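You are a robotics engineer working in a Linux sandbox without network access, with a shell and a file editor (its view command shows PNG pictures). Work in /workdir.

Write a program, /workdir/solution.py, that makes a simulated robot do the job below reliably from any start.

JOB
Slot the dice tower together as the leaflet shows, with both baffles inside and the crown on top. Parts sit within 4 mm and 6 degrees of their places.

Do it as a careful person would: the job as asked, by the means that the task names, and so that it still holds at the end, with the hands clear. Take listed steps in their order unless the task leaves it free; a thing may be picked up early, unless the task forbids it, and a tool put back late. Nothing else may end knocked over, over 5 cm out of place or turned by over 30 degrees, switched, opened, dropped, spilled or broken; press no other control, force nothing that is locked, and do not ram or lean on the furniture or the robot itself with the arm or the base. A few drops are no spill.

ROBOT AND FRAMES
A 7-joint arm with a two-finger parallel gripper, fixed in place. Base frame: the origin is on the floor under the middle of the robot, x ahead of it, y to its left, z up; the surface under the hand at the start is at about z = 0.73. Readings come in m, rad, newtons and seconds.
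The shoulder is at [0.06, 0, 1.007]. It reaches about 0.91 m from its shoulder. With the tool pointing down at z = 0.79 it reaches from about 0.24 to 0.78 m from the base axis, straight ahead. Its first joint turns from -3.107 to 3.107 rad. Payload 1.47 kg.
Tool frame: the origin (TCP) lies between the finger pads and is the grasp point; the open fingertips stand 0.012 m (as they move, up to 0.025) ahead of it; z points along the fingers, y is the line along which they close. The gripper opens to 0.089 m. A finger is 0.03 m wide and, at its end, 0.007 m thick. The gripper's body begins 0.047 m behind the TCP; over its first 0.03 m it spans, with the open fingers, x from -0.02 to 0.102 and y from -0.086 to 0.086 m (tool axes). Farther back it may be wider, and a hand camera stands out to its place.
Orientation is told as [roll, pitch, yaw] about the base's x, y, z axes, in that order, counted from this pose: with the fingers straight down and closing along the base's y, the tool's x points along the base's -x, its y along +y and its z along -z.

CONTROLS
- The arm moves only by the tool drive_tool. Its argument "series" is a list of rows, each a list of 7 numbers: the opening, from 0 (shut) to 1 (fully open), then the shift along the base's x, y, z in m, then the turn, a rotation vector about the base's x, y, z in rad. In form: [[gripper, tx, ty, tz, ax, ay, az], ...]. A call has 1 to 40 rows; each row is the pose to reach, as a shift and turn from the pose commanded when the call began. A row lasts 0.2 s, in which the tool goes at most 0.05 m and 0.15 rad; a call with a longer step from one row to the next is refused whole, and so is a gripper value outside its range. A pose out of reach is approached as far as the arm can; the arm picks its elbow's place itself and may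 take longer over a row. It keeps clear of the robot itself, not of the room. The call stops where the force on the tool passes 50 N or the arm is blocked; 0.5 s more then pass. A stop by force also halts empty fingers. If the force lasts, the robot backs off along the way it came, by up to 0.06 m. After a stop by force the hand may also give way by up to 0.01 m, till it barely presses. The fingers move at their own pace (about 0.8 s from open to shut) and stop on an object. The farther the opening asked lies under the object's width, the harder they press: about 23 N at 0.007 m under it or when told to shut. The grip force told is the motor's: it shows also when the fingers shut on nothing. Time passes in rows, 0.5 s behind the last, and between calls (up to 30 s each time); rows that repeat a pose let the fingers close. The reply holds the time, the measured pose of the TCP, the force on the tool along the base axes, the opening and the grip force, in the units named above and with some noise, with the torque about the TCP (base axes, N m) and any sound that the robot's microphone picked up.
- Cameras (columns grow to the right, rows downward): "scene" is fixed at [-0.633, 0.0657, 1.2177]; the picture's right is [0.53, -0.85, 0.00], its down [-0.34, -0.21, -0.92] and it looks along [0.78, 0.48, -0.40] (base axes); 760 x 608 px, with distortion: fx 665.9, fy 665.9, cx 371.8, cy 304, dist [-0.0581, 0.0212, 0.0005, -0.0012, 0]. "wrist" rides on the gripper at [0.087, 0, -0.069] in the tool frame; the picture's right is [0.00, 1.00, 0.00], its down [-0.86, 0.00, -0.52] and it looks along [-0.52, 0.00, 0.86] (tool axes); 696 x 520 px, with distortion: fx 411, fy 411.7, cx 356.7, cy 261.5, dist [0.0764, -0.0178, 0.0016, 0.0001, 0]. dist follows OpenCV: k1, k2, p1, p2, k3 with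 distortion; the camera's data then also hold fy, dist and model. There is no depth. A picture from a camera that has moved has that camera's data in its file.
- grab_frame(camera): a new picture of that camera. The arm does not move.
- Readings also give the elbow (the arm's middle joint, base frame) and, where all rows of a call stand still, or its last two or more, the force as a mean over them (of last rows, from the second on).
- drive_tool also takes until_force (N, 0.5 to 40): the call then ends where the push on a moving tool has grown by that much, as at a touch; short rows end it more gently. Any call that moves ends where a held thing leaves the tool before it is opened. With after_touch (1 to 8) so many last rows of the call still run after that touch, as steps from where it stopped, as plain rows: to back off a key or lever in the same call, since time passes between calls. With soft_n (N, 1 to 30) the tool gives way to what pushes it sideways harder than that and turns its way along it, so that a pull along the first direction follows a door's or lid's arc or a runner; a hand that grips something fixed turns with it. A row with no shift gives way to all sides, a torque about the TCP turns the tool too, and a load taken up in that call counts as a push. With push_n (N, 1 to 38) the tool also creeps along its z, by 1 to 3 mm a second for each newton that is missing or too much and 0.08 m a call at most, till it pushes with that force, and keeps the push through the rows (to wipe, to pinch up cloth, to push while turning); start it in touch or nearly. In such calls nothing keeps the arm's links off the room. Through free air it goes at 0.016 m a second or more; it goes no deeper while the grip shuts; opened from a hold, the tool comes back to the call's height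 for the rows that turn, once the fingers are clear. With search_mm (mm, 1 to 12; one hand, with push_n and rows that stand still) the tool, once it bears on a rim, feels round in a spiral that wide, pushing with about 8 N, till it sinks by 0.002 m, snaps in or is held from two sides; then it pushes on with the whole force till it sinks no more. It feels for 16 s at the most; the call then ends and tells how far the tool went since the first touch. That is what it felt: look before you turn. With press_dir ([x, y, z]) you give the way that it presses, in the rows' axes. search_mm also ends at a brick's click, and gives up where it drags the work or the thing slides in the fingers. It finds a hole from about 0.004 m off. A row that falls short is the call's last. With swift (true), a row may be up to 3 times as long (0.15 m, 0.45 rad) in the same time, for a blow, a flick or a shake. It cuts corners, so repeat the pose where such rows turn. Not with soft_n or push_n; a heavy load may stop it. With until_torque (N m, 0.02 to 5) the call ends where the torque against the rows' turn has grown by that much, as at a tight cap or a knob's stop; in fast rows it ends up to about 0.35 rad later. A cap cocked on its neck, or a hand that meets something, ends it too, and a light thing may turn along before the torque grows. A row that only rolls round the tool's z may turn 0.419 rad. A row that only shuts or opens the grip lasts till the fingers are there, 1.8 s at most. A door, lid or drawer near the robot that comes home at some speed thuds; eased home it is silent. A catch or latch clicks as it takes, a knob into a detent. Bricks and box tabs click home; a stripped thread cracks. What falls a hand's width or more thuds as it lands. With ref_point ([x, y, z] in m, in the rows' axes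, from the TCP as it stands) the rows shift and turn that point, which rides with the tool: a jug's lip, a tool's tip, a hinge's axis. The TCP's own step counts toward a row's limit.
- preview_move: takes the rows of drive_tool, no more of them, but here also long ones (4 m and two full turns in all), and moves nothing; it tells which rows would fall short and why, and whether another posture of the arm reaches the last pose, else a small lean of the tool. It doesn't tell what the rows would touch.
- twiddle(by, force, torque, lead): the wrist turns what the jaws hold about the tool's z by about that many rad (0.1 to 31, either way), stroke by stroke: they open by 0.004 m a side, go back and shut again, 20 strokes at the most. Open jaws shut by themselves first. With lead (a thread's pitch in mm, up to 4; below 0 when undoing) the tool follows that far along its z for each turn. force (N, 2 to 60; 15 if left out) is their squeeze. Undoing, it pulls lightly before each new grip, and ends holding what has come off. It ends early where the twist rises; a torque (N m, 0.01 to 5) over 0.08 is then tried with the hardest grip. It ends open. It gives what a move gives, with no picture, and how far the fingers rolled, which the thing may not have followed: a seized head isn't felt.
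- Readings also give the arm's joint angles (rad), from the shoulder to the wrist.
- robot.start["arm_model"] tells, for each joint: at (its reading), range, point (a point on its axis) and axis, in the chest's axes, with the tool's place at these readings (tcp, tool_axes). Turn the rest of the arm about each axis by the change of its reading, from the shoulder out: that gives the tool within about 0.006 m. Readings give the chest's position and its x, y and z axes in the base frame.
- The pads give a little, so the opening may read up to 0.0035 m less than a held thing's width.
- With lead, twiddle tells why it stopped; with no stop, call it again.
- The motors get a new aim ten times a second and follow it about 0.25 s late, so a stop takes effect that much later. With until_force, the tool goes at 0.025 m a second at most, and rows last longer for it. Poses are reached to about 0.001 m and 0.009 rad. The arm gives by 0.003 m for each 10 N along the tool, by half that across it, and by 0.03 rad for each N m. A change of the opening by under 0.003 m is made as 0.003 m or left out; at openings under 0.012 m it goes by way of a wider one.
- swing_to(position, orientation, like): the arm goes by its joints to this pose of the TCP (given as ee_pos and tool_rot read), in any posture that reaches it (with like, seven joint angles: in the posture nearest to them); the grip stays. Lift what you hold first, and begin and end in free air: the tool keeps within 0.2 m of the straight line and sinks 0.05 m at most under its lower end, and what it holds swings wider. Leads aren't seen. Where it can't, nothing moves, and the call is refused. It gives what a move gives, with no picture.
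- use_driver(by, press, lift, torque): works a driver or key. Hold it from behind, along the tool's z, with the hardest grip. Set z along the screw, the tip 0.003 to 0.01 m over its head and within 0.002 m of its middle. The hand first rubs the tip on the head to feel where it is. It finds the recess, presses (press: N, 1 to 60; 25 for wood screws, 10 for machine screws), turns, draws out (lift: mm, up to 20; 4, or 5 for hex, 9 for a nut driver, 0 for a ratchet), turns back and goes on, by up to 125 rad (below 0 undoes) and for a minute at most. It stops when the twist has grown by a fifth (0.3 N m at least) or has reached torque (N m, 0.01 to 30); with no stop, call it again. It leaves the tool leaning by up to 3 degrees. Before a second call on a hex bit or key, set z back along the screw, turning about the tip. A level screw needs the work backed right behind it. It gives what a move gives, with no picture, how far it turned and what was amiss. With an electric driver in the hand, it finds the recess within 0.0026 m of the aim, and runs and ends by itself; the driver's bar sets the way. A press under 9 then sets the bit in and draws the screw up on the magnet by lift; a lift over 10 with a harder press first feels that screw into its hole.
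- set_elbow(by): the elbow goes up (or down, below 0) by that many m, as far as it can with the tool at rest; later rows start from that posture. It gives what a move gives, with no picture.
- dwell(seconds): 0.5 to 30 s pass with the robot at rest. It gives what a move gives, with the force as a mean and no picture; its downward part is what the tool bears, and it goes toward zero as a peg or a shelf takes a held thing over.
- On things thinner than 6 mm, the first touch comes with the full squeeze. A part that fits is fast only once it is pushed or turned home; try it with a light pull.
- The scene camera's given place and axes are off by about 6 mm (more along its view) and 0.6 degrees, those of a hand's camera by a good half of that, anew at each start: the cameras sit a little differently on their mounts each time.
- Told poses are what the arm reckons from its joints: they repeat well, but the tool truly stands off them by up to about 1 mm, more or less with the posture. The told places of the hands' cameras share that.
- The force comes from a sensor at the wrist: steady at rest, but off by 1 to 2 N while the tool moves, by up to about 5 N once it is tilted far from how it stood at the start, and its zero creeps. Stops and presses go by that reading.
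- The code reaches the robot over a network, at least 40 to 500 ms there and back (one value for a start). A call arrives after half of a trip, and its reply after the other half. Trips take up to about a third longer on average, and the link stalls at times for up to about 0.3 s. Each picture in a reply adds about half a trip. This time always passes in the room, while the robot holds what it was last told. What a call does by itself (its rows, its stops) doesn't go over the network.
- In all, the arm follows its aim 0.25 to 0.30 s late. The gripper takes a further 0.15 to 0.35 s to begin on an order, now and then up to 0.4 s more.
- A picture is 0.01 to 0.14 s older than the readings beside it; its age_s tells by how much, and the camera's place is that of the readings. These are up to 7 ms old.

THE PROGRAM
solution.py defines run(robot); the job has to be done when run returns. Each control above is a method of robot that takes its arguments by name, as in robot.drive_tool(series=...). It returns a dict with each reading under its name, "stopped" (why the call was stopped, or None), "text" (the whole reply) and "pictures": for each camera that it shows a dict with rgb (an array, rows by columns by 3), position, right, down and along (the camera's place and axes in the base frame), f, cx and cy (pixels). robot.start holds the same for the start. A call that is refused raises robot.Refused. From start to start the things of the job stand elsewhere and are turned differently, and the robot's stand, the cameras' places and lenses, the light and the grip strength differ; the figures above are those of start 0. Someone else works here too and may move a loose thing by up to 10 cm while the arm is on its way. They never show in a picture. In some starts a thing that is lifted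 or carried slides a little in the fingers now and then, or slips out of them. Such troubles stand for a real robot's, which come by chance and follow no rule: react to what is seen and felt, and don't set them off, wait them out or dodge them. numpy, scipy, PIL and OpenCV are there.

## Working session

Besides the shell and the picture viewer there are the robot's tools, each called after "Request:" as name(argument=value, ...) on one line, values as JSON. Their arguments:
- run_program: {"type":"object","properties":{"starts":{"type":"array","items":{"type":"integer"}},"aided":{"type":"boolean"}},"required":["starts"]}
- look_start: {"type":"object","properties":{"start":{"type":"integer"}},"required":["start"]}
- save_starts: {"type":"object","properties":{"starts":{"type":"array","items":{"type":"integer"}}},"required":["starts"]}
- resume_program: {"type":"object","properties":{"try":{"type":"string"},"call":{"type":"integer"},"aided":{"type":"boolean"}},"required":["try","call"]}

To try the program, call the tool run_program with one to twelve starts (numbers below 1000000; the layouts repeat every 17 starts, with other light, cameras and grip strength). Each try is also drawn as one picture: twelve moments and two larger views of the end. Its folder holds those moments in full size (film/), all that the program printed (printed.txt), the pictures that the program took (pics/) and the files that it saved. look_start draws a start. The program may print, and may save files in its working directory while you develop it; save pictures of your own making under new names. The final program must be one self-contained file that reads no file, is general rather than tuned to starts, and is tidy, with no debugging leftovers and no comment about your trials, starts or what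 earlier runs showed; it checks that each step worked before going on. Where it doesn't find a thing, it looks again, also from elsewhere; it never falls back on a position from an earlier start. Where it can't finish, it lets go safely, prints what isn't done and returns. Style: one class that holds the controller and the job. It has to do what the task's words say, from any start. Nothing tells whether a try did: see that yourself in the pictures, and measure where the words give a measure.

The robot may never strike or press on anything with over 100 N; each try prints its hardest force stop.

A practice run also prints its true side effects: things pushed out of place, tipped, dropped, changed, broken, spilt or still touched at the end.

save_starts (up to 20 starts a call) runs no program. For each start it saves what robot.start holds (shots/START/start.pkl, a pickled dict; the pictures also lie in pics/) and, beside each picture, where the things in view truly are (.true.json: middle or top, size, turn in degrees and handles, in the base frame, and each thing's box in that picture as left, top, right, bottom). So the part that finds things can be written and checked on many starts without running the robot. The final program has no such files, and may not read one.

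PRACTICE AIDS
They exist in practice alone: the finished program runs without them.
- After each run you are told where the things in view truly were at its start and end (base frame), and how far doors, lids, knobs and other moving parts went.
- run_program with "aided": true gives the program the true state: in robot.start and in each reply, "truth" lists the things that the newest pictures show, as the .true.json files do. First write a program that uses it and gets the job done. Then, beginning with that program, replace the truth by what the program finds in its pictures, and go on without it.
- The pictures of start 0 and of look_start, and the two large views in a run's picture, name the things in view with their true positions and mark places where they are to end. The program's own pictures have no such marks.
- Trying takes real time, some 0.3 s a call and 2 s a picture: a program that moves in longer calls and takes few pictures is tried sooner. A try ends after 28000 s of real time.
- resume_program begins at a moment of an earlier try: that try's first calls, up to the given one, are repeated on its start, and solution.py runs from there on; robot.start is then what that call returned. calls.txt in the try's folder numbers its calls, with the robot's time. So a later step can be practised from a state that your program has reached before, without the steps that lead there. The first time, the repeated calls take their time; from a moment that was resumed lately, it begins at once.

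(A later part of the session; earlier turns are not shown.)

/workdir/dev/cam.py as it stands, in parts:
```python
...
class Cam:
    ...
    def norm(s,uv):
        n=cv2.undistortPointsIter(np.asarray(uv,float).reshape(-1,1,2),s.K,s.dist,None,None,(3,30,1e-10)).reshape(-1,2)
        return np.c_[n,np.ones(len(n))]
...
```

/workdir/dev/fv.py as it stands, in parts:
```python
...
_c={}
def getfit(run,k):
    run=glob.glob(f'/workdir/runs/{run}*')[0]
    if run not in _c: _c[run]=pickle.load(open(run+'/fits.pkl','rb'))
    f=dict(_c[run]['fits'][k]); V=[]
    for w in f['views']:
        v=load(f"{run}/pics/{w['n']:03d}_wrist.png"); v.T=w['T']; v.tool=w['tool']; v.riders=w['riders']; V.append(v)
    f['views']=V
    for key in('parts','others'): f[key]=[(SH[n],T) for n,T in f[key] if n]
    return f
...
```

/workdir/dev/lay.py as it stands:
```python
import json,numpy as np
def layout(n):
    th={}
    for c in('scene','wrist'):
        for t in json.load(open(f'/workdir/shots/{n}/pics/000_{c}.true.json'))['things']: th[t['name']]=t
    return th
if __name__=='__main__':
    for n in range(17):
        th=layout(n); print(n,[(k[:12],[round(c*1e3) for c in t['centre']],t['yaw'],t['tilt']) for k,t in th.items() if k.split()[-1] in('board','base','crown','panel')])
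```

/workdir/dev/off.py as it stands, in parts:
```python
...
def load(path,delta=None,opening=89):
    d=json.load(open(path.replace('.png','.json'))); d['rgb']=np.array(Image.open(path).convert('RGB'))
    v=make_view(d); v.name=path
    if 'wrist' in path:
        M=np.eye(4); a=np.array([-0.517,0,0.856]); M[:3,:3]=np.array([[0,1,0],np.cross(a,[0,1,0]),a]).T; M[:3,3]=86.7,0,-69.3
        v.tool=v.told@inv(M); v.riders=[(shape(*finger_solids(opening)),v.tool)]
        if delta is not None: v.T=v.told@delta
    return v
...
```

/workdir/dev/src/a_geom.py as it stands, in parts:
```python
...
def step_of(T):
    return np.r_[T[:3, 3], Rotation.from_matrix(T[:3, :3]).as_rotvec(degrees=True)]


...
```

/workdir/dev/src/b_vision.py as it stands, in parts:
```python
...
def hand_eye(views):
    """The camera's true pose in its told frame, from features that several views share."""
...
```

```bash
cd /workdir; python3 - <<'E'
s=open('dev/fv.py').read()
s=s.replace("""v=load(f"{run}/pics/{w['n']:03d}_wrist.png");""","""v=load(pic(run,w));""")
s=s.replace("def getfit","""def pic(run,w):
    files=sorted(glob.glob(run+'/pics/*_wrist.json'))
    if 'told' in w:
        d=[norm(np.array(json.load(open(f))['position'])*1e3-w['told'][:3,3])+1e-3*abs(i-w['n']) for i,f in enumerate(files)]
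    else: d=[norm(np.array(json.load(open(f))['position'])*1e3-(w['T']@inv(_c[run]['err']))[:3,3]) for f in files]
    return files[int(np.argmin(d))].replace('.json','.png')
def getfit""")
open('dev/fv.py','w').write(s)
E
cat runs/006_start8/calls.txt | head -50 | cut -c1-120; python3 dev/fv.py 006_start8 23
```

```text
1 1.3 s drive_tool
2 9.3 s drive_tool
3 9.4 s grab_frame
4 13.0 s drive_tool
5 13.1 s grab_frame
6 16.1 s drive_tool
7 16.2 s grab_frame
8 22.4 s drive_tool
9 28.3 s drive_tool
10 28.4 s grab_frame
11 32.2 s drive_tool
12 32.3 s grab_frame
13 44.0 s drive_tool
14 49.9 s drive_tool
15 55.5 s drive_tool
16 55.6 s grab_frame
17 57.2 s drive_tool
18 59.8 s drive_tool
19 62.2 s drive_tool
20 65.8 s drive_tool
21 65.9 s grab_frame
22 70.9 s drive_tool
23 71.0 s grab_frame
24 73.5 s drive_tool
25 76.2 s drive_tool
26 78.0 s drive_tool
27 81.4 s drive_tool
28 87.7 s drive_tool
29 93.1 s drive_tool
30 93.2 s grab_frame
31 99.8 s drive_tool
32 106.1 s drive_tool
33 106.2 s grab_frame
34 106.5 s grab_frame
35 106.7 s grab_frame
```

View /workdir/pics/a.png

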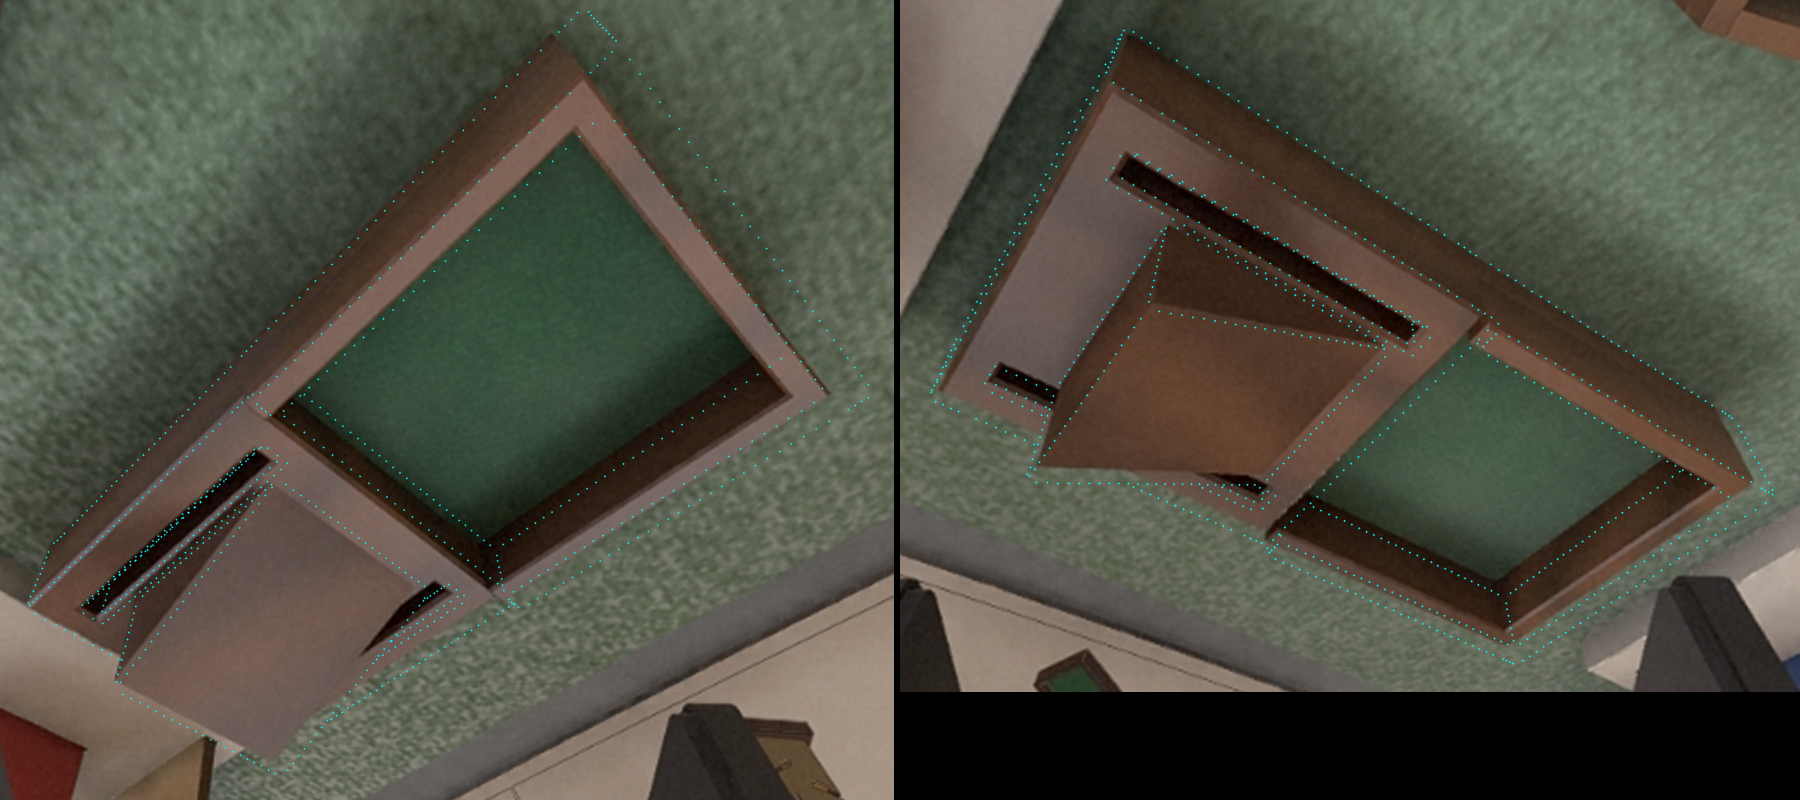

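```bash
cd /workdir; python3 - <<'E'
import sys; sys.path.insert(0,'dev')
from lay import layout
for n in range(17):
    th=layout(n)
    print(n,{k.split()[-1][:5]+k[:1]:[round(c*1e3,1) for c in t['size']] for k,t in th.items() if any(s in k for s in('base','crown','panel','wall','baffle','board'))})
E
ls shots; grep -n "fit" runs/006_start8/printed.txt | cut -c1-200
```

```text
0 {'based': [224.0, 112.0, 66.0], 'walls': [90.0, 6.0, 210.0], 'baffly': [6.0, 98.0, 42.0], 'panelb': [6.0, 98.0, 187.0], 'panelr': [6.0, 98.0, 135.0], 'crownt': [104.0, 98.0, 32.0], 'boardg': [600.0, 360.0, 25.0]}
1 {'based': [224.0, 112.0, 66.0], 'walls': [90.0, 6.0, 210.0], 'baffly': [6.0, 98.0, 42.0], 'panelb': [6.0, 98.0, 187.0], 'panelr': [6.0, 98.0, 135.0], 'crownt': [104.0, 98.0, 32.0], 'boardg': [600.0, 360.0, 25.0]}
2 {'based': [224.0, 112.0, 66.0], 'walls': [90.0, 6.0, 210.0], 'baffly': [6.0, 98.0, 42.0], 'panelb': [6.0, 98.0, 187.0], 'panelr': [6.0, 98.0, 135.0], 'crownt': [104.0, 98.0, 32.0], 'boardg': [600.0, 360.0, 25.0]}
0
1
10
11
12
13
14
15
16
2
3
4
5
6
7
8
9
15:    fit0 survey ['board'] v[3, 5, 7, 10, 12] share 0.40 n 1882 step [3.89, 3.08, 0.28, -0.0, -0.01, 0.56]
16:    fit1 survey ['board', 'left side wall', 'right side wall', 'upper baffle', 'lower baffle', 'blue end panel', 'red end panel'] v[3, 5, 7, 10, 12] share 0.41 n 5829 step [-1.23, -4.87, -1.84, 0.0
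17:    fit2 find ['base'] v[3, 5, 7, 10, 12] share 0.48 n 4479 step [1.86, -2.1, 0.53, 0.01, 0.01, 0.38]
18:    fit3 find ['base'] v[3, 5, 7, 10, 12] share 0.47 n 4475 step [2.01, -0.01, 0.07, 0.01, 0.0, -0.02]
19:    fit4 find ['base'] v[3, 5, 7, 10, 12] share 0.35 n 4469 step [-5.5, -2.24, -0.04, 0.0, -0.0, -1.76]
20:    fit5 find ['base'] v[3, 5, 7, 10, 12] share 0.38 n 4127 step [4.73, -0.08, -0.4, 0.0, -0.0, -0.13]
21:    fit6 find ['base'] v[3, 5, 7, 10, 12] share 0.41 n 4424 step [-0.35, -2.95, 0.49, -0.01, 0.01, -3.8]
22:    fit7 find ['base'] v[3, 5, 7, 10, 12] share 0.41 n 4424 step [-0.07, 0.42, 0.13, -0.01, 0.0, 0.37]
23:    fit8 find ['crown'] v[3, 5, 7, 10, 12] share 0.50 n 2792 step [-1.68, 0.33, -0.75, -0.28, -0.93, -0.01]
24:    fit9 find ['crown'] v[3, 5, 7, 10, 12] share 0.56 n 2600 step [0.64, -1.28, -2.0, 0.88, -1.29, -0.17]
25:    fit10 find ['crown'] v[3, 5, 7, 10, 12] share 0.47 n 2773 step [-4.05, 1.16, 2.37, 3.33, -0.0, -0.42]
26:    fit11 find ['crown'] v[3, 5, 7, 10, 12] share 0.47 n 2773 step [0.01, 0.0, 0.03, 0.02, -0.0, 0.01]
27:    fit12 find ['crown'] v[3, 5, 7, 10, 12] share 0.32 n 2578 step [1.21, 0.57, -3.9, -0.71, -0.98, 3.68]
28:    fit13 find ['crown'] v[3, 5, 7, 10, 12] share 0.36 n 2616 step [2.74, -0.58, 1.04, -1.35, 3.17, 7.55]
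29:    fit14 find ['crown'] v[3, 5, 7, 10, 12] share 0.34 n 2876 step [0.15, -2.66, 1.4, 0.93, 1.73, -2.12]
30:    fit15 find ['crown'] v[3, 5, 7, 10, 12] share 0.35 n 2682 step [-0.65, -1.08, 0.71, -1.29, 2.21, -0.14]
31:    fit16 find ['crown'] v[3, 5, 7, 10, 12] share 0.34 n 2734 step [-0.65, 0.21, 1.8, -5.32, -3.59, -6.57]
32:    fit17 find ['crown'] v[3, 5, 7, 10, 12] share 0.48 n 2618 step [2.2, -1.42, -3.65, 3.19, 4.96, -9.7]
33:    fit18 find ['crown'] v[3, 5, 7, 10, 12] share 0.34 n 2825 step [-0.7, -1.5, 2.11, 2.91, 1.65, 3.78]
34:    fit19 find ['crown'] v[3, 5, 7, 10, 12] share 0.33 n 2575 step [-3.27, 1.94, -3.79, -1.49, -0.97, -1.57]
46:    fit20 take ['base'] v[16] share 0.41 n 785 step [1.41, 3.44, 0.09, -0.07, 0.01, 0.03]
55:    fit21 measure_load ['base'] v[21] share 0.43 n 387 step [-1.38, -0.38, 6.48, 1.01, 1.08, -0.29]
58:    fit22 measure_load ['base'] v[23] share 0.42 n 388 step [-1.3, -0.47, 6.53, 0.86, 1.23, -0.2]
74:    fit23 inspect_tower ['base'] v[30, 33] share 0.38 n 1619 step [-1.88, -1.37, 0.01, -0.01, 0.0, 0.87]Traceback (most recent call last):
  File "<stdin>", line 5, in <module>
KeyError: 'size'
```

```bash
cd /workdir; python3 - <<'E'
import sys,json; sys.path.insert(0,'dev')
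for n in range(17):
    th={}
    for c in ('scene','wrist'):
        for t in json.load(open(f'shots/{n}/pics/000_{c}.true.json'))['things']:
            if 'size' in t: th[t['name']]=t
    print(n,{k.split()[-1][:5]+k[:1]:[round(c*1e3,1) for c in t['size']] for k,t in th.items() if any(s in k for s in('base','crown','panel','wall','baffle','board'))})
print(open('shots/8/pics/000_scene.true.json').read()[:2500])
E
cat runs/006_start8/pics/004_wrist.json;  cat runs/006_start3/pics/004_wrist.json;  cat runs/006_start11/pics/004_wrist.json; head -16 runs/006_start8/printed.txt | cut -c1-600
```

```text
0 {'based': [224.0, 112.0, 66.0], 'walls': [90.0, 6.0, 210.0], 'baffly': [6.0, 98.0, 42.0], 'panelb': [6.0, 98.0, 187.0], 'panelr': [6.0, 98.0, 135.0], 'crownt': [104.0, 98.0, 32.0], 'boardg': [600.0, 360.0, 25.0]}
1 {'based': [224.0, 112.0, 66.0], 'walls': [90.0, 6.0, 210.0], 'baffly': [6.0, 98.0, 42.0], 'panelb': [6.0, 98.0, 187.0], 'panelr': [6.0, 98.0, 135.0], 'crownt': [104.0, 98.0, 32.0], 'boardg': [600.0, 360.0, 25.0]}
2 {'based': [224.0, 112.0, 66.0], 'walls': [90.0, 6.0, 210.0], 'baffly': [6.0, 98.0, 42.0], 'panelb': [6.0, 98.0, 187.0], 'panelr': [6.0, 98.0, 135.0], 'crownt': [104.0, 98.0, 32.0], 'boardg': [600.0, 360.0, 25.0]}
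3 {'based': [224.0, 112.0, 66.0], 'walls': [90.0, 6.0, 210.0], 'baffly': [6.0, 98.0, 42.0], 'panelb': [6.0, 98.0, 187.0], 'panelr': [6.0, 98.0, 135.0], 'crownt': [104.0, 98.0, 32.0], 'boardg': [600.0, 360.0, 25.0]}
4 {'based': [224.0, 112.0, 66.0], 'walls': [90.0, 6.0, 210.0], 'baffly': [6.0, 98.0, 42.0], 'panelb': [6.0, 98.0, 187.0], 'panelr': [6.0, 98.0, 135.0], 'crownt': [104.0, 98.0, 32.0]}
5 {'based': [224.0, 112.0, 66.0], 'walls': [90.0, 6.0, 210.0], 'baffly': [6.0, 98.0, 42.0], 'panelb': [6.0, 98.0, 187.0], 'panelr': [6.0, 98.0, 135.0], 'crownt': [104.0, 98.0, 32.0]}
6 {'based': [224.0, 112.0, 66.0], 'walls': [90.0, 6.0, 210.0], 'baffly': [6.0, 98.0, 42.0], 'panelb': [6.0, 98.0, 187.0], 'panelr': [6.0, 98.0, 135.0], 'crownt': [104.0, 98.0, 32.0], 'boardg': [600.0, 360.0, 25.0]}
7 {'based': [224.0, 112.0, 66.0], 'walls': [90.0, 6.0, 210.0], 'baffly': [6.0, 98.0, 42.0], 'panelb': [6.0, 98.0, 187.0], 'panelr': [6.0, 98.0, 135.0], 'crownt': [104.0, 98.0, 32.0], 'boardg': [600.0, 360.0, 25.0]}
8 {'based': [224.0, 112.0, 66.0], 'walls': [90.0, 6.0, 210.0], 'baffly': [6.0, 98.0, 42.0], 'panelb': [6.0, 98.0, 187.0], 'panelr': [6.0, 98.0, 135.0], 'crownt': [104.0, 98.0, 32.0], 'boardg': [600.0, 360.0, 25.0]}
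9 {'based': [224.0, 112.0, 66.0], 'walls': [90.0, 6.0, 210.0], 'baffly': [6.0, 98.0, 42.0], 'panelb': [6.0, 98.0, 187.0], 'panelr': [6.0, 98.0, 135.0], 'crownt': [104.0, 98.0, 32.0], 'boardg': [600.0, 360.0, 25.0]}
10 {'based': [224.0, 112.0, 66.0], 'walls': [90.0, 6.0, 210.0], 'baffly': [6.0, 98.0, 42.0], 'panelb': [6.0, 98.0, 187.0], 'panelr': [6.0, 98.0, 135.0], 'crownt': [104.0, 98.0, 32.0], 'boardg': [600.0, 360.0, 25.0]}
11 {'based': [224.0, 112.0, 66.0], 'walls': [90.0, 6.0, 210.0], 'baffly': [6.0, 98.0, 42.0], 'panelb': [6.0, 98.0, 187.0], 'panelr': [6.0, 98.0, 135.0], 'crownt': [104.0, 98.0, 32.0], 'boardg': [600.0, 360.0, 25.0]}
12 {'based': [224.0, 112.0, 66.0], 'walls': [90.0, 6.0, 210.0], 'baffly': [6.0, 98.0, 42.0], 'panelb': [6.0, 98.0, 187.0], 'panelr': [6.0, 98.0, 135.0], 'crownt': [104.0, 98.0, 32.0], 'boardg': [600.0, 360.0, 25.0]}
13 {'based': [224.0, 112.0, 66.0], 'walls': [90.0, 6.0, 210.0], 'baffly': [6.0, 98.0, 42.0], 'panelb': [6.0, 98.0, 187.0], 'panelr': [6.0, 98.0, 135.0], 'crownt': [104.0, 98.0, 32.0]}
14 {'based': [224.0, 112.0, 66.0], 'walls': [90.0, 6.0, 210.0], 'baffly': [6.0, 98.0, 42.0], 'panelb': [6.0, 98.0, 187.0], 'panelr': [6.0, 98.0, 135.0], 'crownt': [104.0, 98.0, 32.0], 'boardg': [600.0, 360.0, 25.0]}
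15 {'based': [224.0, 112.0, 66.0], 'walls': [90.0, 6.0, 210.0], 'baffly': [6.0, 98.0, 42.0], 'panelb': [6.0, 98.0, 187.0], 'panelr': [6.0, 98.0, 135.0], 'crownt': [104.0, 98.0, 32.0], 'boardg': [600.0, 360.0, 25.0]}
16 {'based': [224.0, 112.0, 66.0], 'walls': [90.0, 6.0, 210.0], 'baffly': [6.0, 98.0, 42.0], 'panelb': [6.0, 98.0, 187.0], 'panelr': [6.0, 98.0, 135.0], 'crownt': [104.0, 98.0, 32.0], 'boardg': [600.0, 360.0, 25.0]}
{"time_s": 0.0, "things": [{"name": "dice tower base", "centre": [0.083, 0.525, 0.772], "size": [0.224, 0.112, 0.066], "yaw": 107.0, "tilt": 0, "foot_top_z": [0.739, 0.805], "box": [225, 335, 387, 416]}, {"name": "slotted side wall", "centre": [-0.157, 0.575, 0.844], "size": [0.09, 0.006, 0.21], "yaw": 0.0, "tilt": 0, "foot_top_z": [0.739, 0.949], "box": [83, 271, 165, 494]}, {"name": "slotted side wall", "centre": [0.273, 0.575, 0.844], "size": [0.09, 0.006, 0.21], "yaw": 0.0, "tilt": 0, "foot_top_z": [0.739, 0.949], "box": [303, 187, 336, 334]}, {"name": "yellow baffle", "centre": [-0.157, 0.393, 0.76], "size": [0.006, 0.098, 0.042], "yaw": 0.0, "tilt": 0, "foot_top_z": [0.739, 0.781], "box": [255, 472, 356, 521]}, {"name": "yellow baffle", "centre": [0.273, 0.393, 0.76], "size": [0.006, 0.098, 0.042], "yaw": 0.0, "tilt": 0, "foot_top_z": [0.739, 0.781], "box": [406, 318, 476, 345]}, {"name": "blue end panel", "centre": [-0.157, 0.505, 0.832], "size": [0.006, 0.098, 0.187], "yaw": 0.0, "tilt": 0, "foot_top_z": [0.739, 0.926], "box": [140, 312, 238, 494]}, {"name": "red end panel", "centre": [0.273, 0.505, 0.806], "size": [0.006, 0.098, 0.135], "yaw": 0.0, "tilt": 0, "foot_top_z": [0.739, 0.874], "box": [333, 247, 400, 334]}, {"name": "tower crown", "centre": [0.063, 0.323, 0.755], "size": [0.104, 0.098, 0.032], "yaw": 19.0, "tilt": 0, "foot_top_z":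 [0.739, 0.771], "box": [403, 382, 496, 452]}, {"name": "green felt board", "centre": [0.058, 0.495, 0.742], "size": [0.6, 0.36, 0.025], "yaw": 0.0, "tilt": 0, "foot_top_z": [0.73, 0.755], "box": [2, 307, 508, 613]}]}
{"position": [0.1846, 0.5215, 1.1959], "right": [0.2164, -0.9763, 0.0042], "down": [-0.93, -0.2047, 0.3054], "along": [-0.2973, -0.0701, -0.9522], "f": 411.0, "cx": 356.7, "cy": 261.5, "fy": 411.7, "dist": [0.0764, -0.0178, 0.0016, 0.0001, 0], "model": "radial", "age_s": 0.039}{"position": [0.2054, 0.5056, 1.1955], "right": [0.1716, -0.9852, -0.0039], "down": [-0.9364, -0.1643, 0.3098], "along": [-0.3059, -0.0495, -0.9508], "f": 411.0, "cx": 356.7, "cy": 261.5, "fy": 411.7, "dist": [0.0764, -0.0178, 0.0016, 0.0001, 0], "model": "radial", "age_s": 0.033}{"position": [0.3274, 0.522, 1.1955], "right": [-0.0506, -0.9987, 0.0032], "down": [-0.9507, 0.0491, 0.3063], "along": [-0.306, 0.0124, -0.952], "f": 411.0, "cx": 356.7, "cy": 261.5, "fy": 411.7, "dist": [0.0764, -0.0178, 0.0016, 0.0001, 0], "model": "radial", "age_s": 0.043}> survey [] cpu 0
  #1 t1 rows 3  pos [-6.4, 411.0, 1077.7] F [0.1, 0.2, 0.1] M [-0.02, 0.02, 0.0] w 88.7 J [1.7, -0.2, 0.0, 1.9, 0.0, 1.4, -1.4] joints allow a turn about the tool's z of: [4.538, -1.571]
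  #2 t9 rows 36  pos [118.2, 507.2, 1108.5] F [0.0, -0.1, 0.1] M [0.04, -0.01, 0.0] w 88.7 J [1.4, 0.1, 0.1, 1.6, -0.2, 1.4, 1.4] joints allow a turn about the tool's z of: [1.571, -4.363]
   truth [('dice towe', [83, 525, 772], 107.0, 0), ('slotted s', [-157, 575, 844], 0.0, 0), ('slotted s', [273, 575, 844], 0.0, 0), ('yellow ba', [-157, 393, 760], 0.0, 0), ('yellow ba', [273, 393, 760], 0.0, 0), ('blue end ', [-157, 505, 832], 0.0, 0), ('red end p', [273, 505, 806], 0.0, 0), ('tower cro', [63, 323, 755], 19.0, 0), ('dice towe', [170, 807, 863], 1.0, 0)]
  #4 t13 rows 14  pos [6.6, 472.0, 1133.9] F [-0.1, -0.5, 0.5] M [0.16, 0.01, 0.05] w 88.7 J [1.8, 0.3, 0.1, 1.2, -0.4, 1.9, 2.3] joints allow a turn about the tool's z of: [0.698, -5.585]
     arrived [-0.54, 1.13, 0.64, 0.1, -0.06, 0.06]
   truth [('dice towe', [83, 525, 772], 107.0, 0), ('slotted s', [-157, 575, 844], 0.0, 0), ('slotted s', [273, 575, 844], 0.0, 0), ('yellow ba', [-157, 393, 760], 0.0, 0), ('yellow ba', [273, 393, 760], 0.0, 0), ('blue end ', [-157, 505, 832], 0.0, 0), ('red end p', [273, 505, 806], 0.0, 0), ('tower cro', [63, 323, 755], 19.0, 0)]
  #6 t16 rows 11  pos [158.6, 380.2, 1069.9] F [0.2, 0.1, 0.1] M [-0.02, 0.04, 0.0] w 88.7 J [1.5, -0.3, -0.1, 2.1, -0.0, 1.4, 2.1] joints allow a turn about the tool's z of: [1.047, -5.934]
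   truth [('dice towe', [83, 525, 772], 107.0, 0), ('slotted s', [-157, 575, 844], 0.0, 0), ('slotted s', [273, 575, 844], 0.0, 0), ('yellow ba', [-157, 393, 760], 0.0, 0), ('yellow ba', [273, 393, 760], 0.0, 0), ('blue end ', [-157, 505, 832], 0.0, 0), ('red end p', [273, 505, 806], 0.0, 0), ('tower cro', [63, 323, 755], 19.0, 0)]
  #8 t22 rows 27  pos [37.9, 376.2, 1069.3] F [0.4, 0.0, 0.0] M [-0.01, 0.05, 0.0] w 88.7 J [2.0, -0.4, -0.3, 2.1, -0.1, 1.4, -0.0] joints allow a turn about the tool's z of: [3.316, -3.491]
  #9 t28 rows 26  pos [-69.7, 371.9, 1069.7] F [0.2, 0.0, 0.2] M [0.0, 0.03, 0.0] w 88.7 J [2.4, -0.3, -0.4, 2.0, -0.1, 1.4, -1.9] joints allow a turn about the tool's z of: [5.236, -1.396]
   truth [('dice towe', [83, 525, 772], 107.0, 0), ('slotted s', [-157, 575, 844], 0.0, 0), ('slotted s', [273, 575, 844], 0.0, 0), ('yellow ba', [-157, 393, 760], 0.0, 0), ('yellow ba', [273, 393, 760], 0.0, 0), ('blue end ', [-157, 505, 832], 0.0, 0), ('red end p', [273, 505, 806], 0.0, 0), ('tower cro', [63, 323, 755], 19.0, 0)]
  #11 t32 rows 15  pos [-39.0, 500.6, 1108.3] F [0.0, 0.3, -0.2] M [-0.08, 0.0, 0.0] w 88.7 J [2.2, 0.1, -0.5, 1.6, 0.3, 1.4, -1.4] joints allow a turn about the tool's z of: [4.363, -1.571]
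   truth [('dice towe', [83, 525, 772], 107.0, 0), ('slotted s', [-157, 575, 844], 0.0, 0), ('slotted s', [273, 575, 844], 0.0, 0), ('yellow ba', [-157, 393, 760], 0.0, 0), ('yellow ba', [273, 393, 760], 0.0, 0), ('blue end ', [-157, 505, 832], 0.0, 0), ('red end p', [273, 505, 806], 0.0, 0), ('tower cro', [63, 323, 755], 19.0, 0)]
    fit0 survey ['board'] v[3, 5, 7, 10, 12] share 0.40 n 1882 step [3.89, 3.08, 0.28, -0.0, -0.01, 0.56]
    fit1 survey ['board', 'left side wall', 'right side wall', 'upper baffle', 'lower baffle', 'blue end panel', 'red end panel'] v[3, 5, 7, 10, 12] share 0.41 n 5829 step [-1.23, -4.87, -1.84, 0.0, -0.03, 0.15]
```

```bash
cd /workdir; cat > /tmp/q.py <<'E'
exec(open('/workdir/dev/fv.py').read().split("if __name__")[0])
for r in ('006_start3','006_start11','006_start8'):
    f=getfit(r,0); run=glob.glob(f'/workdir/runs/{r}*')[0]
    print(r,np.round(step_of(_c[run]['err']),2))
    t=time.time(); E,n=hand_eye(f['views']); print('  redo',np.round(step_of(E),2),n,time.time()-t)
    files=sorted(glob.glob(run+'/pics/*_wrist.png'))
    V=[load(p) for p in files[1:]]
    E,n=hand_eye(V[:5]+V[-4:]); print('  more',np.round(step_of(E),2),n)
E
python3 /tmp/q.py; for r in 3 11; do grep -n "fit[01] \|measure_load\|inspect_tower \['" runs/006_start$r/printed.txt | cut -c1-20,100-250; done;  grep -h "fit" runs/006_start11/printed.txt | cut -c1-200 | tail -7; python3 -c "
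import json
for n in range(17):
    for c in ('wrist','scene'):
        d=json.load(open(f'shots/{n}/pics/000_{c}.json')); print(n,c,d['f'],d['fy'],d['cx'],d['cy'],d['dist'],end=' | ')
    print()
"
```

```text
006_start3 [-0.27  2.   -3.19 -0.32 -0.24 -0.09]
  redo [-0.27  2.   -3.19 -0.32 -0.24 -0.09] 1646 0.8489854335784912
  more [-0.66  2.05 -3.29 -0.31 -0.19 -0.33] 3369
006_start11 [ 2.54  1.33 -0.94 -0.29 -0.2  -0.13]
  redo [ 2.54  1.33 -0.94 -0.29 -0.2  -0.13] 1844 0.8931534290313721
  more [ 2.89  1.04  1.66 -0.33 -0.25  0.08] 3204
006_start8 [-2.31 -0.88  9.56 -0.05  0.6  -0.7 ]
  redo [-2.31 -0.88  9.56 -0.05  0.6  -0.7 ] 1041 0.8121576309204102
  more [-0.04 -0.69 -1.6  -0.01  0.33 -0.12] 1664
14:    fit0 survey [04, 1.31]
15:    fit1 survey [blue end panel', 'red end panel'] v[3, 5, 7, 10, 12] share 0.72 n 6126 step [-2.46, -0.1, -0.17, 0.07, 0.07, -0.01]
51:    fit21 measure8]
55:    fit22 measure]
70:    fit23 inspect 0.01]
89:    fit25 measure-0.26, 0.11]
94:    fit26 measure0.03, -0.0]
101:    fit28 measur -0.05, 0.03]
116:    fit30 inspec2, 0.06]
117:    fit31 inspec0.06, 0.15, -0.58]
137:    fit33 measur2, -0.14, 0.14]
142:    fit34 measur4, 0.0, -0.06]
149:    fit36 measur1, 0.0, 0.02]
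164:    fit38 inspec1, -0.12]
165:    fit39 inspec0.41, -0.24, -0.37]
166:    fit40 inspec -0.04, -0.19, 0.05]
14:    fit0 survey [0.01, 0.59]
15:    fit1 survey [blue end panel', 'red end panel'] v[3, 5, 7, 10, 12] share 0.67 n 5365 step [1.82, 0.4, -0.09, -0.01, 0.05, 0.01]
51:    fit21 measure0.24]
54:    fit22 measure
69:    fit23 inspect, -0.12]
    fit17 find ['crown'] v[3, 5, 7, 10, 12] share 0.32 n 2461 step [-0.91, -0.09, -1.41, -0.68, 0.71, 0.1]
    fit18 find ['crown'] v[3, 5, 7, 10, 12] share 0.51 n 2699 step [-1.32, 0.54, 0.72, -3.24, 1.07, -12.55]
    fit19 find ['crown'] v[3, 5, 7, 10, 12] share 0.86 n 2469 step [-0.46, -0.18, -1.65, 3.34, -0.27, -1.71]
    fit20 take ['base'] v[15] share 0.64 n 506 step [0.91, 0.78, 0.88, -0.06, 0.05, 0.08]
    fit21 measure_load ['base'] v[20] share 0.59 n 308 step [-0.16, -0.48, -0.58, 0.69, -0.23, -0.24]
    fit22 measure_load ['base'] v[22] share 0.58 n 307 step [0.02, 0.08, 0.0, 0.18, -0.02, 0.01]
    fit23 inspect_tower ['base'] v[29, 32] share 0.41 n 1648 step [-0.6, -4.27, -0.51, 0.03, 0.0, -0.12]
0 wrist 411.0 411.7 356.7 261.5 [0.0764, -0.0178, 0.0016, 0.0001, 0] | 0 scene 665.9 665.9 371.8 304.0 [-0.0581, 0.0212, 0.0005, -0.0012, 0] | 
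1 wrist 411.0 411.7 356.7 261.5 [0.0764, -0.0178, 0.0016, 0.0001, 0] | 1 scene 776.4 776.3 371.8 304.0 [-0.0581, 0.0212, 0.0005, -0.0012, 0] | 
2 wrist 411.0 411.7 356.7 261.5 [0.0764, -0.0178, 0.0016, 0.0001, 0] | 2 scene 776.4 776.3 371.8 304.0 [-0.0581, 0.0212, 0.0005, -0.0012, 0] | 
3 wrist 411.0 411.7 356.7 261.5 [0.0764, -0.0178, 0.0016, 0.0001, 0] | 3 scene 776.4 776.3 371.8 304.0 [-0.0581, 0.0212, 0.0005, -0.0012, 0] | 
4 wrist 411.0 411.7 356.7 261.5 [0.0764, -0.0178, 0.0016, 0.0001, 0] | 4 scene 690.3 690.2 371.8 304.0 [-0.0581, 0.0212, 0.0005, -0.0012, 0] | 
5 wrist 411.0 411.7 356.7 261.5 [0.0764, -0.0178, 0.0016, 0.0001, 0] | 5 scene 776.4 776.3 371.8 304.0 [-0.0581, 0.0212, 0.0005, -0.0012, 0] | 
6 wrist 411.0 411.7 356.7 261.5 [0.0764, -0.0178, 0.0016, 0.0001, 0] | 6 scene 654.3 654.2 371.8 304.0 [-0.0581, 0.0212, 0.0005, -0.0012, 0] | 
7 wrist 411.0 411.7 356.7 261.5 [0.0764, -0.0178, 0.0016, 0.0001, 0] | 7 scene 776.4 776.3 371.8 304.0 [-0.0581, 0.0212, 0.0005, -0.0012, 0] | 
8 wrist 411.0 411.7 356.7 261.5 [0.0764, -0.0178, 0.0016, 0.0001, 0] | 8 scene 776.4 776.3 371.8 304.0 [-0.0581, 0.0212, 0.0005, -0.0012, 0] | 
9 wrist 411.0 411.7 356.7 261.5 [0.0764, -0.0178, 0.0016, 0.0001, 0] | 9 scene 698.8 698.8 371.8 304.0 [-0.0581, 0.0212, 0.0005, -0.0012, 0] | 
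10 wrist 411.0 411.7 356.7 261.5 [0.0764, -0.0178, 0.0016, 0.0001, 0] | 10 scene 765.7 765.7 371.8 304.0 [-0.0581, 0.0212, 0.0005, -0.0012, 0] | 
11 wrist 411.0 411.7 356.7 261.5 [0.0764, -0.0178, 0.0016, 0.0001, 0] | 11 scene 776.4 776.3 371.8 304.0 [-0.0581, 0.0212, 0.0005, -0.0012, 0] | 
12 wrist 411.0 411.7 356.7 261.5 [0.0764, -0.0178, 0.0016, 0.0001, 0] | 12 scene 776.4 776.3 371.8 304.0 [-0.0581, 0.0212, 0.0005, -0.0012, 0] | 
13 wrist 411.0 411.7 356.7 261.5 [0.0764, -0.0178, 0.0016, 0.0001, 0] | 13 scene 776.4 776.3 371.8 304.0 [-0.0581, 0.0212, 0.0005, -0.0012, 0] | 
14 wrist 411.0 411.7 356.7 261.5 [0.0764, -0.0178, 0.0016, 0.0001, 0] | 14 scene 668.2 668.2 371.8 304.0 [-0.0581, 0.0212, 0.0005, -0.0012, 0] | 
15 wrist 411.0 411.7 356.7 261.5 [0.0764, -0.0178, 0.0016, 0.0001, 0] | 15 scene 630.2 630.1 371.8 304.0 [-0.0581, 0.0212, 0.0005, -0.0012, 0] | 
16 wrist 411.0 411.7 356.7 261.5 [0.0764, -0.0178, 0.0016, 0.0001, 0] | 16 scene 638.8 638.8 371.8 304.0 [-0.0581, 0.0212, 0.0005, -0.0012, 0] | 
```

```bash
cd /workdir; sed -n '60,200p' runs/006_start3/printed.txt | grep -v truth | sed 's/joints allow a turn about the tool.s z of: \[[^]]*\]//' | cut -c1-230
```

```text
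> let_go [] cpu 12
  #26 t91 rows 3  pos [118.3, 520.0, 791.6] F [0.1, 0.0, -0.1] M [-0.01, 0.01, 0.03] w 85.5 J [1.6, 0.4, -0.1, 2.0, 0.1, 0.7, -1.5] 
  #27 t95 rows 14  pos [118.3, 520.3, 850.1] F [-0.1, -0.3, -0.4] M [0.05, -0.01, 0.01] w 85.5 J [1.5, 0.3, -0.1, 2.0, 0.0, 0.8, -1.4] 
     arrived [0.36, 0.43, 1.5, -0.0, -0.0, 0.0]
> inspect_tower [] cpu 12
  #28 t100 rows 16  pos [30.4, 468.8, 918.5] F [0.0, 0.5, 0.1] M [-0.07, 0.01, 0.0] w 85.5 J [1.6, -0.0, 0.1, 2.3, -0.2, 0.8, -2.1] 
  #30 t107 rows 29  pos [84.4, 467.1, 918.7] F [-0.6, -0.1, 0.1] M [0.02, -0.08, 0.0] w 85.5 J [1.4, -0.1, 0.1, 2.3, 0.0, 0.7, 0.1] 
  #31 t114 rows 29  pos [136.4, 464.6, 918.3] F [-0.2, -0.3, -0.5] M [0.06, -0.02, -0.01] w 85.5 J [1.2, -0.0, 0.1, 2.3, 0.2, 0.8, 2.1] 
    fit23 inspect_tower ['base'] v[29, 32] share 0.66 n 1647 step [0.99, 0.74, 0.43, 0.07, 0.06, 0.01]
      board [61.8, 480.7, 738.3, -0.7, 0.1, 0.1] 
      base [60.7, 535.9, 740.0, 165.1, -0.2, -0.1] 
      crown [46.3, 341.1, 738.8, -171.2, 0.0, -0.3] 
> set_part ['left side wall'] cpu 12
> choose_grip ['left side wall'] cpu 12
     grasp [0.0, 0.0, -4.0, 180.0, 0.0, -0.0] goal [124.6, 559.0, 961.8, 165.1, -0.2, -0.1]
> take ['left side wall'] cpu 13
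  #33 t117 rows 3  pos [136.4, 464.6, 918.3] F [-0.5, -0.2, -0.1] M [0.02, -0.06, -0.01] w 18.2 J [1.2, -0.0, 0.1, 2.3, 0.2, 0.8, 2.1] 
  #34 t124 rows 25  pos [-32.5, 528.9, 982.7] F [-0.4, -0.5, -0.2] M [0.06, -0.03, -0.01] w 18.2 J [1.5, 0.2, 0.3, 1.8, -0.0, 1.1, 0.3] 
  #35 t129 rows 24  pos [-151.5, 562.9, 1000.4] F [-0.1, -0.1, 0.0] M [0.01, -0.01, 0.02] w 18.2 J [1.5, 0.5, 0.6, 1.3, -0.3, 1.4, -1.0] 
    fit24 take ['left side wall'] v[36] share 0.77 n 186 step [0.37, -0.63, -0.02, 0.13, -0.02, 0.24]
  #37 t132 rows 4  pos [-151.3, 562.4, 985.9] F [0.0, 0.2, -0.1] M [-0.02, 0.01, 0.0] w 18.2 J [1.5, 0.5, 0.6, 1.4, -0.3, 1.3, -1.0] 
  #38 t135 rows 10 5 pos [-151.2, 562.6, 944.7] F [0.1, 0.1, 0.4] M [-0.02, 0.02, 0.0] w 18.2 J [1.5, 0.5, 0.6, 1.5, -0.3, 1.2, -1.0] 
     arrived [-0.27, 0.22, 0.04, -0.09, -0.08, -0.28]
  #39 t137 rows 3  pos [-151.1, 562.5, 944.9] F [0.0, -0.6, 0.3] M [-0.04, -0.02, 0.01] w 5.9 J [1.5, 0.5, 0.6, 1.5, -0.3, 1.2, -1.0] 
  #40 t140 rows 10  pos [-151.0, 562.6, 974.9] F [-0.3, 0.0, -0.7] M [0.01, -0.02, -0.01] w 5.9 J [1.5, 0.5, 0.6, 1.4, -0.3, 1.3, -1.0] 
    fit25 measure_load ['left side wall'] v[41] share 0.74 n 176 step [-0.17, 0.58, 0.34, 0.04, -0.26, 0.11]
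  #42 t147 rows 27  pos [-12.5, 576.4, 1039.6] F [-0.3, -0.4, -0.7] M [0.05, -0.04, 0.0] w 5.9 J [1.5, 0.4, 0.3, 1.4, -0.1, 1.4, 0.2] 
  #43 t154 rows 26  pos [125.1, 559.2, 1028.1] F [-0.2, -0.1, -0.7] M [0.02, -0.03, 0.01] w 5.9 J [1.4, 0.3, 0.0, 1.5, -0.0, 1.4, 1.7] 
> align ['left side wall'] cpu 13
    fit26 measure_load ['left side wall'] v[44] share 0.71 n 177 step [0.1, 0.02, -0.07, -0.16, 0.03, -0.0]
    fit27 align ['base'] v[44] share 0.76 n 657 step [0.08, 0.41, -0.1, 0.02, 0.01, 0.02]
  #45 t156 rows 6  pos [124.5, 559.2, 1020.5] F [0.0, -0.1, -0.5] M [0.03, 0.02, 0.0] w 5.9 J [1.4, 0.3, 0.0, 1.5, -0.0, 1.3, 1.7] 
  #46 t164 rows 32 3 pos [124.5, 559.2, 983.9] F [-0.1, 0.2, -0.7] M [-0.02, 0.0, 0.01] w 5.9 J [1.4, 0.3, 0.0, 1.6, -0.0, 1.2, 1.7] 
     arrived [-0.18, -0.05, 0.08, 0.06, 0.2, 0.32]
> align ['left side wall'] cpu 13
    fit28 measure_load ['left side wall'] v[47] share 0.75 n 177 step [0.08, -0.02, -0.03, 0.0, -0.05, 0.03]
    fit29 align ['base'] v[47] share 0.83 n 604 step [0.2, -0.01, -0.06, 0.01, 0.01, 0.0]
  #48 t166 rows 3  pos [124.5, 559.2, 983.8] F [0.1, -0.3, -0.7] M [0.03, 0.02, 0.0] w 5.9 J [1.4, 0.3, 0.0, 1.6, -0.0, 1.2, 1.7] 
  #49 t172 rows 23 3 pos [124.3, 558.9, 957.3] F [0.5, 0.2, -1.1] M [0.0, -0.11, 0.0] w 5.9 J [1.4, 0.3, 0.0, 1.7, -0.0, 1.2, 1.7] 
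     arrived [0.09, 0.3, 0.58, -0.27, -0.09, -0.16]
> let_go [] cpu 14
  #50 t174 rows 3  pos [124.3, 558.9, 957.4] F [-0.2, -0.4, -0.3] M [0.07, -0.03, 0.0] w 18.2 J [1.4, 0.3, 0.0, 1.7, -0.0, 1.2, 1.7] 
  #51 t177 rows 11  pos [124.7, 559.0, 1003.4] F [-0.4, 0.1, -0.4] M [-0.02, -0.06, -0.01] w 18.2 J [1.4, 0.3, 0.0, 1.6, -0.0, 1.3, 1.7] 
> inspect_tower [] cpu 14
  #52 t183 rows 25  pos [82.8, 503.8, 1022.1] F [0.0, 0.1, -0.2] M [-0.01, 0.0, 0.0] w 18.2 J [1.3, 0.0, 0.3, 1.9, -0.1, 1.2, -0.4] 
  #53 t189 rows 24  pos [45.1, 454.5, 1038.2] F [0.4, 0.2, 0.2] M [-0.02, 0.06, 0.01] w 18.2 J [1.5, -0.2, 0.2, 2.1, -0.1, 1.1, -2.2] 
  #55 t197 rows 29  pos [107.8, 447.9, 1038.3] F [-0.3, -0.5, -0.3] M [0.06, -0.04, 0.01] w 18.2 J [1.2, -0.2, 0.2, 2.1, 0.1, 1.1, 0.0] 
  #56 t204 rows 29  pos [168.4, 442.0, 1038.8] F [-0.3, -0.5, -0.4] M [0.08, -0.04, -0.02] w 18.2 J [0.9, -0.2, 0.4, 2.1, 0.2, 1.1, 2.1] 
    fit30 inspect_tower ['base'] v[54, 57] share 0.68 n 1561 step [0.09, -1.09, 0.31, -0.0, 0.02, 0.06]
    fit31 inspect_tower ['left side wall'] v[54, 57] share 0.65 n 661 step [0.76, 1.13, -0.08, 0.06, 0.15, -0.58]
      board [61.8, 480.7, 738.3, -0.7, 0.1, 0.1] 
      base [60.6, 536.5, 740.1, 165.2, -0.2, -0.0] 
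      left side wall [123.3, 558.9, 961.9, 164.6, -0.0, 0.0] [0.8, 1.1, -0.1, 0.1, 0.1, -0.6]
      crown [46.3, 341.1, 738.8, -171.2, 0.0, -0.3] 
> set_part ['right side wall'] cpu 14
> choose_grip ['right side wall'] cpu 14
     grasp [0.0, 0.0, -4.0, 180.0, 0.0, -0.0] goal [104.4, 484.4, 961.9, 165.2, -0.2, -0.0]
> take ['right side wall'] cpu 14
  #58 t206 rows 3  pos [168.3, 442.0, 1038.8] F [-0.5, -0.4, -0.5] M [0.07, -0.06, -0.03] w 18.2 J [0.9, -0.2, 0.4, 2.1, 0.2, 1.1, 2.1] 
  #59 t212 rows 25  pos [226.2, 503.6, 1017.7] F [-0.2, -0.3, -0.2] M [0.05, -0.02, -0.01] w 18.2 J [0.9, 0.1, 0.4, 1.8, 0.0, 1.2, 0.0] 
  #60 t218 rows 24  pos [278.5, 557.6, 998.9] F [0.1, 0.0, 0.0] M [0.02, 0.02, 0.0] w 18.2 J [0.9, 0.5, 0.5, 1.4, -0.2, 1.3, -1.8] 
    fit32 take ['right side wall'] v[61] share 0.84 n 186 step [0.47, 0.95, 0.04, -0.03, -0.02, -0.12]
  #62 t221 rows 4  pos [278.7, 558.6, 985.5] F [0.0, -0.2, -0.2] M [0.02, 0.01, 0.01] w 18.2 J [0.9, 0.5, 0.5, 1.4, -0.2, 1.3, -1.8] 
  #63 t224 rows 10 5 pos [278.6, 558.5, 943.8] F [0.2, -0.2, 0.0] M [0.04, 0.04, 0.0] w 18.2 J [0.8, 0.5, 0.5, 1.5, -0.2, 1.2, -1.8] 
     arrived [0.01, -0.22, 0.2, -0.07, 0.14, -0.12]
  #64 t226 rows 3  pos [278.6, 558.6, 944.1] F [0.3, -0.5, 0.2] M [-0.01, 0.04, 0.02] w 5.9 J [0.8, 0.5, 0.5, 1.5, -0.2, 1.2, -1.8] 
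  #65 t229 rows 10  pos [278.4, 558.7, 974.6] F [-0.1, -0.3, -0.7] M [0.04, 0.0, 0.0] w 5.9 J [0.8, 0.5, 0.5, 1.4, -0.2, 1.3, -1.8] 
    fit33 measure_load ['right side wall'] v[66] share 0.74 n 174 step [-0.12, 0.55, -0.57, 0.02, -0.14, 0.14]
  #67 t240 rows 27  pos [238.9, 510.6, 1063.1] F [0.0, -0.1, -0.9] M [0.01, -0.01, 0.01] w 5.9 J [1.0, 0.2, 0.3, 1.5, -0.1, 1.4, -0.2] 
  #68 t246 rows 27  pos [105.0, 485.5, 1027.4] F [-0.1, -0.5, -0.9] M [0.08, -0.01, 0.0] w 5.9 J [1.2, 0.0, 0.3, 1.8, -0.0, 1.3, 1.7] 
> align ['right side wall'] cpu 18
    fit34 measure_load ['right side wall'] v[69] share 0.73 n 172 step [0.08, 0.02, -0.12, -0.14, 0.0, -0.06]
    fit35 align ['base'] v[69] share 0.85 n 497 step [-0.25, 1.1, -0.19, 0.03, 0.03, -0.1]
  #70 t249 rows 6  pos [104.5, 483.0, 1019.5] F [0.3, -0.1, -0.9] M [0.01, 0.04, 0.01] w 5.9 J [1.2, 0.0, 0.3, 1.9, -0.0, 1.3, 1.7] 
  #71 t257 rows 32 3 pos [104.7, 484.5, 982.5] F [0.2, -0.1, -0.9] M [0.03, 0.04, 0.0] w 5.9 J [1.2, 0.0, 0.3, 1.9, -0.0, 1.2, 1.8] 
     arrived [-0.02, -0.74, 0.55, -0.24, -0.17, 0.26]
> align ['right side wall'] cpu 18
    fit36 measure_load ['right side wall'] v[72] share 0.71 n 173 step [0.07, -0.01, -0.06, 0.01, 0.0, 0.02]
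    fit37 align ['base'] v[72] share 0.78 n 486 step [0.13, -0.0, -0.14, 0.0, 0.02, 0.03]
  #73 t259 rows 3  pos [103.8, 483.9, 983.6] F [0.0, -0.3, -0.9] M [0.06, 0.02, 0.01] w 5.9 J [1.2, 0.0, 0.3, 1.9, -0.0, 1.2, 1.7] 
  #74 t265 rows 24 3 pos [104.2, 483.0, 956.7] F [0.2, 0.0, -0.7] M [-0.02, 0.03, 0.02] w 5.9 J [1.2, 0.1, 0.3, 2.0, -0.0, 1.1, 1.8] 
     arrived [0.14, 0.84, 0.15, 0.17, 0.16, -0.21]
> let_go [] cpu 19
  #75 t267 rows 3  pos [104.2, 482.9, 956.6] F [-0.2, 0.0, -0.1] M [0.01, -0.02, 0.01] w 18.2 J [1.2, 0.1, 0.3, 2.0, -0.0, 1.1, 1.8] 
  #76 t270 rows 11  pos [104.6, 483.2, 1001.3] F [0.4, -0.1, -0.4] M [0.02, 0.08, 0.0] w 18.2 J [1.2, 0.0, 0.3, 1.9, -0.0, 1.2, 1.7] 
> inspect_tower [] cpu 19
  #77 t276 rows 25  pos [72.8, 468.2, 1021.2] F [0.3, -0.3, -0.2] M [0.04, 0.06, 0.01] w 18.2 J [1.2, -0.1, 0.4, 2.0, -0.1, 1.2, -0.4] 
  #78 t282 rows 24  pos [46.3, 454.6, 1039.1] F [0.4, -0.1, -0.1] M [0.01, 0.06, 0.02] w 18.2 J [1.3, -0.2, 0.3, 2.1, -0.1, 1.1, -2.2] 
  #80 t290 rows 29  pos [108.0, 448.1, 1038.1] F [0.0, -0.3, 0.0] M [0.04, -0.01, -0.01] w 18.2 J [1.0, -0.2, 0.4, 2.1, 0.1, 1.1, -0.0] 
  #81 t297 rows 29  pos [168.3, 442.1, 1038.7] F [-0.2, -0.2, -0.3] M [0.03, -0.02, 0.0] w 18.2 J [0.7, -0.2, 0.5, 2.1, 0.3, 1.2, 2.1] 
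    fit38 inspect_tower ['base'] v[79, 82] share 0.78 n 963 step [0.07, -0.84, 0.6, -0.02, -0.01, -0.12]
    fit39 inspect_tower ['left side wall'] v[79, 82] share 0.69 n 601 step [0.9, 0.47, -0.98, -0.41, -0.24, -0.37]
    fit40 inspect_tower ['right side wall'] v[79, 82] share 0.62 n 672 step [0.59, 0.35, -0.38, -0.04, -0.19, 0.05]
    fit41 measure_walls ['left side wall', 'right side wall'] v[79, 82] share 0.65 n 1275 step [0.32, 0.62, 0.26, -0.0, -0.03, -0.04]
      board [61.8, 480.7, 738.3, -0.7, 0.1, 0.1] 
      base [60.8, 536.1, 740.3, 165.0, -0.1, -0.0] 
      left side wall [123.5, 559.1, 961.2, 164.6, -0.4, -0.4] [0.9, 0.5, -1.0, -0.4, -0.2, -0.4]
      right side wall [103.6, 483.8, 961.8, 165.0, -0.3, -0.1] [0.6, 0.3, -0.4, -0.0, -0.2, 0.1]
      crown [46.3, 341.1, 738.8, -171.2, 0.0, -0.3] 
> set_part ['upper baffle'] cpu 19
> choose_grip ['upper baffle'] cpu 19
     grasp [0.0, 0.0, 3.0, 180.0, 0.0, -0.0] goal [141.8, 513.6, 900.2, -105.1, 0.0, -55.2]
> take ['upper baffle'] cpu 19
  #83 t299 rows 3  pos [168.3, 442.1, 1038.7] F [-0.2, -0.1, -0.3] M [0.01, -0.02, 0.01] w 18.2 J [0.7, -0.2, 0.5, 2.1, 0.3, 1.2, 2.1] 
  #84 t308 rows 34  pos [-21.8, 401.3, 917.5] F [0.0, -0.1, 0.0] M [0.02, -0.01, 0.01] w 18.2 J [1.3, -0.2, 0.5, 2.4, 0.2, 0.9, -0.6] 
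  #85 t315 rows 33  pos [-119.2, 380.8, 855.3] F [0.2, -0.2, 0.0] M [0.05, 0.03, -0.01] w 18.2 J [3.1, -0.0, -1.1, 2.4, -0.0, 0.7, -1.9] out of reach, approached as far as the arm can: row 24 (row 24: the arm would meet the robot'
     NOT ARRIVED [-0.1, -35.02, -16.83, -1.13, -0.78, 42.6]
  #86 t316 rows 11  pos [-119.2, 380.8, 855.3] F [-0.2, -0.2, -0.3] M [0.04, -0.03, 0.0] w 18.2 J [3.1, -0.0, -1.1, 2.4, -0.0, 0.7, -1.9] out of reach, approached as far as the arm can: row 2 (row 2: the arm would meet the robot's
     NOT ARRIVED [-0.1, -35.02, -16.83, -1.13, -0.78, 42.6]
  #87 t317 rows 11  pos [-119.2, 380.8, 855.3] F [0.0, -0.2, -0.2] M [0.05, 0.0, 0.0] w 18.2 J [3.1, -0.0, -1.1, 2.4, -0.0, 0.7, -1.9] out of reach, approached as far as the arm can: row 2 (row 2: the arm would meet the robot's bo
     NOT ARRIVED [-0.1, -35.02, -16.83, -1.13, -0.78, 42.6]
  #88 t319 rows 11  pos [-119.2, 380.8, 855.3] F [0.2, -0.2, -0.3] M [0.04, 0.03, 0.0] w 18.2 J [3.1, -0.0, -1.1, 2.4, -0.0, 0.7, -1.9] out of reach, approached as far as the arm can: row 2 (row 2: the arm would meet the robot's b
     NOT ARRIVED [-0.1, -35.02, -16.83, -1.13, -0.78, 42.6]
Traceback (most recent call last):
  File "solution.py", line 1000, in run
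    try: getattr(job,'main',job.build)()
         ~~~~~~~~~~~~~~~~~~~~~~~~~~~~~^^
  File "solution.py", line 935, in build
    self.set_part(part)
    ~~~~~~~~~~~~~^^^^^^
  File "solution.py", line 981, in g
    r=f(self,*a,**k)
  File "solution.py", line 915, in set_part
    self.take(part, grasp, part.lift)
    ~~~~~~~~~^^^^^^^^^^^^^^^^^^^^^^^^
  File "solution.py", line 981, in g
    r=f(self,*a,**k)
```

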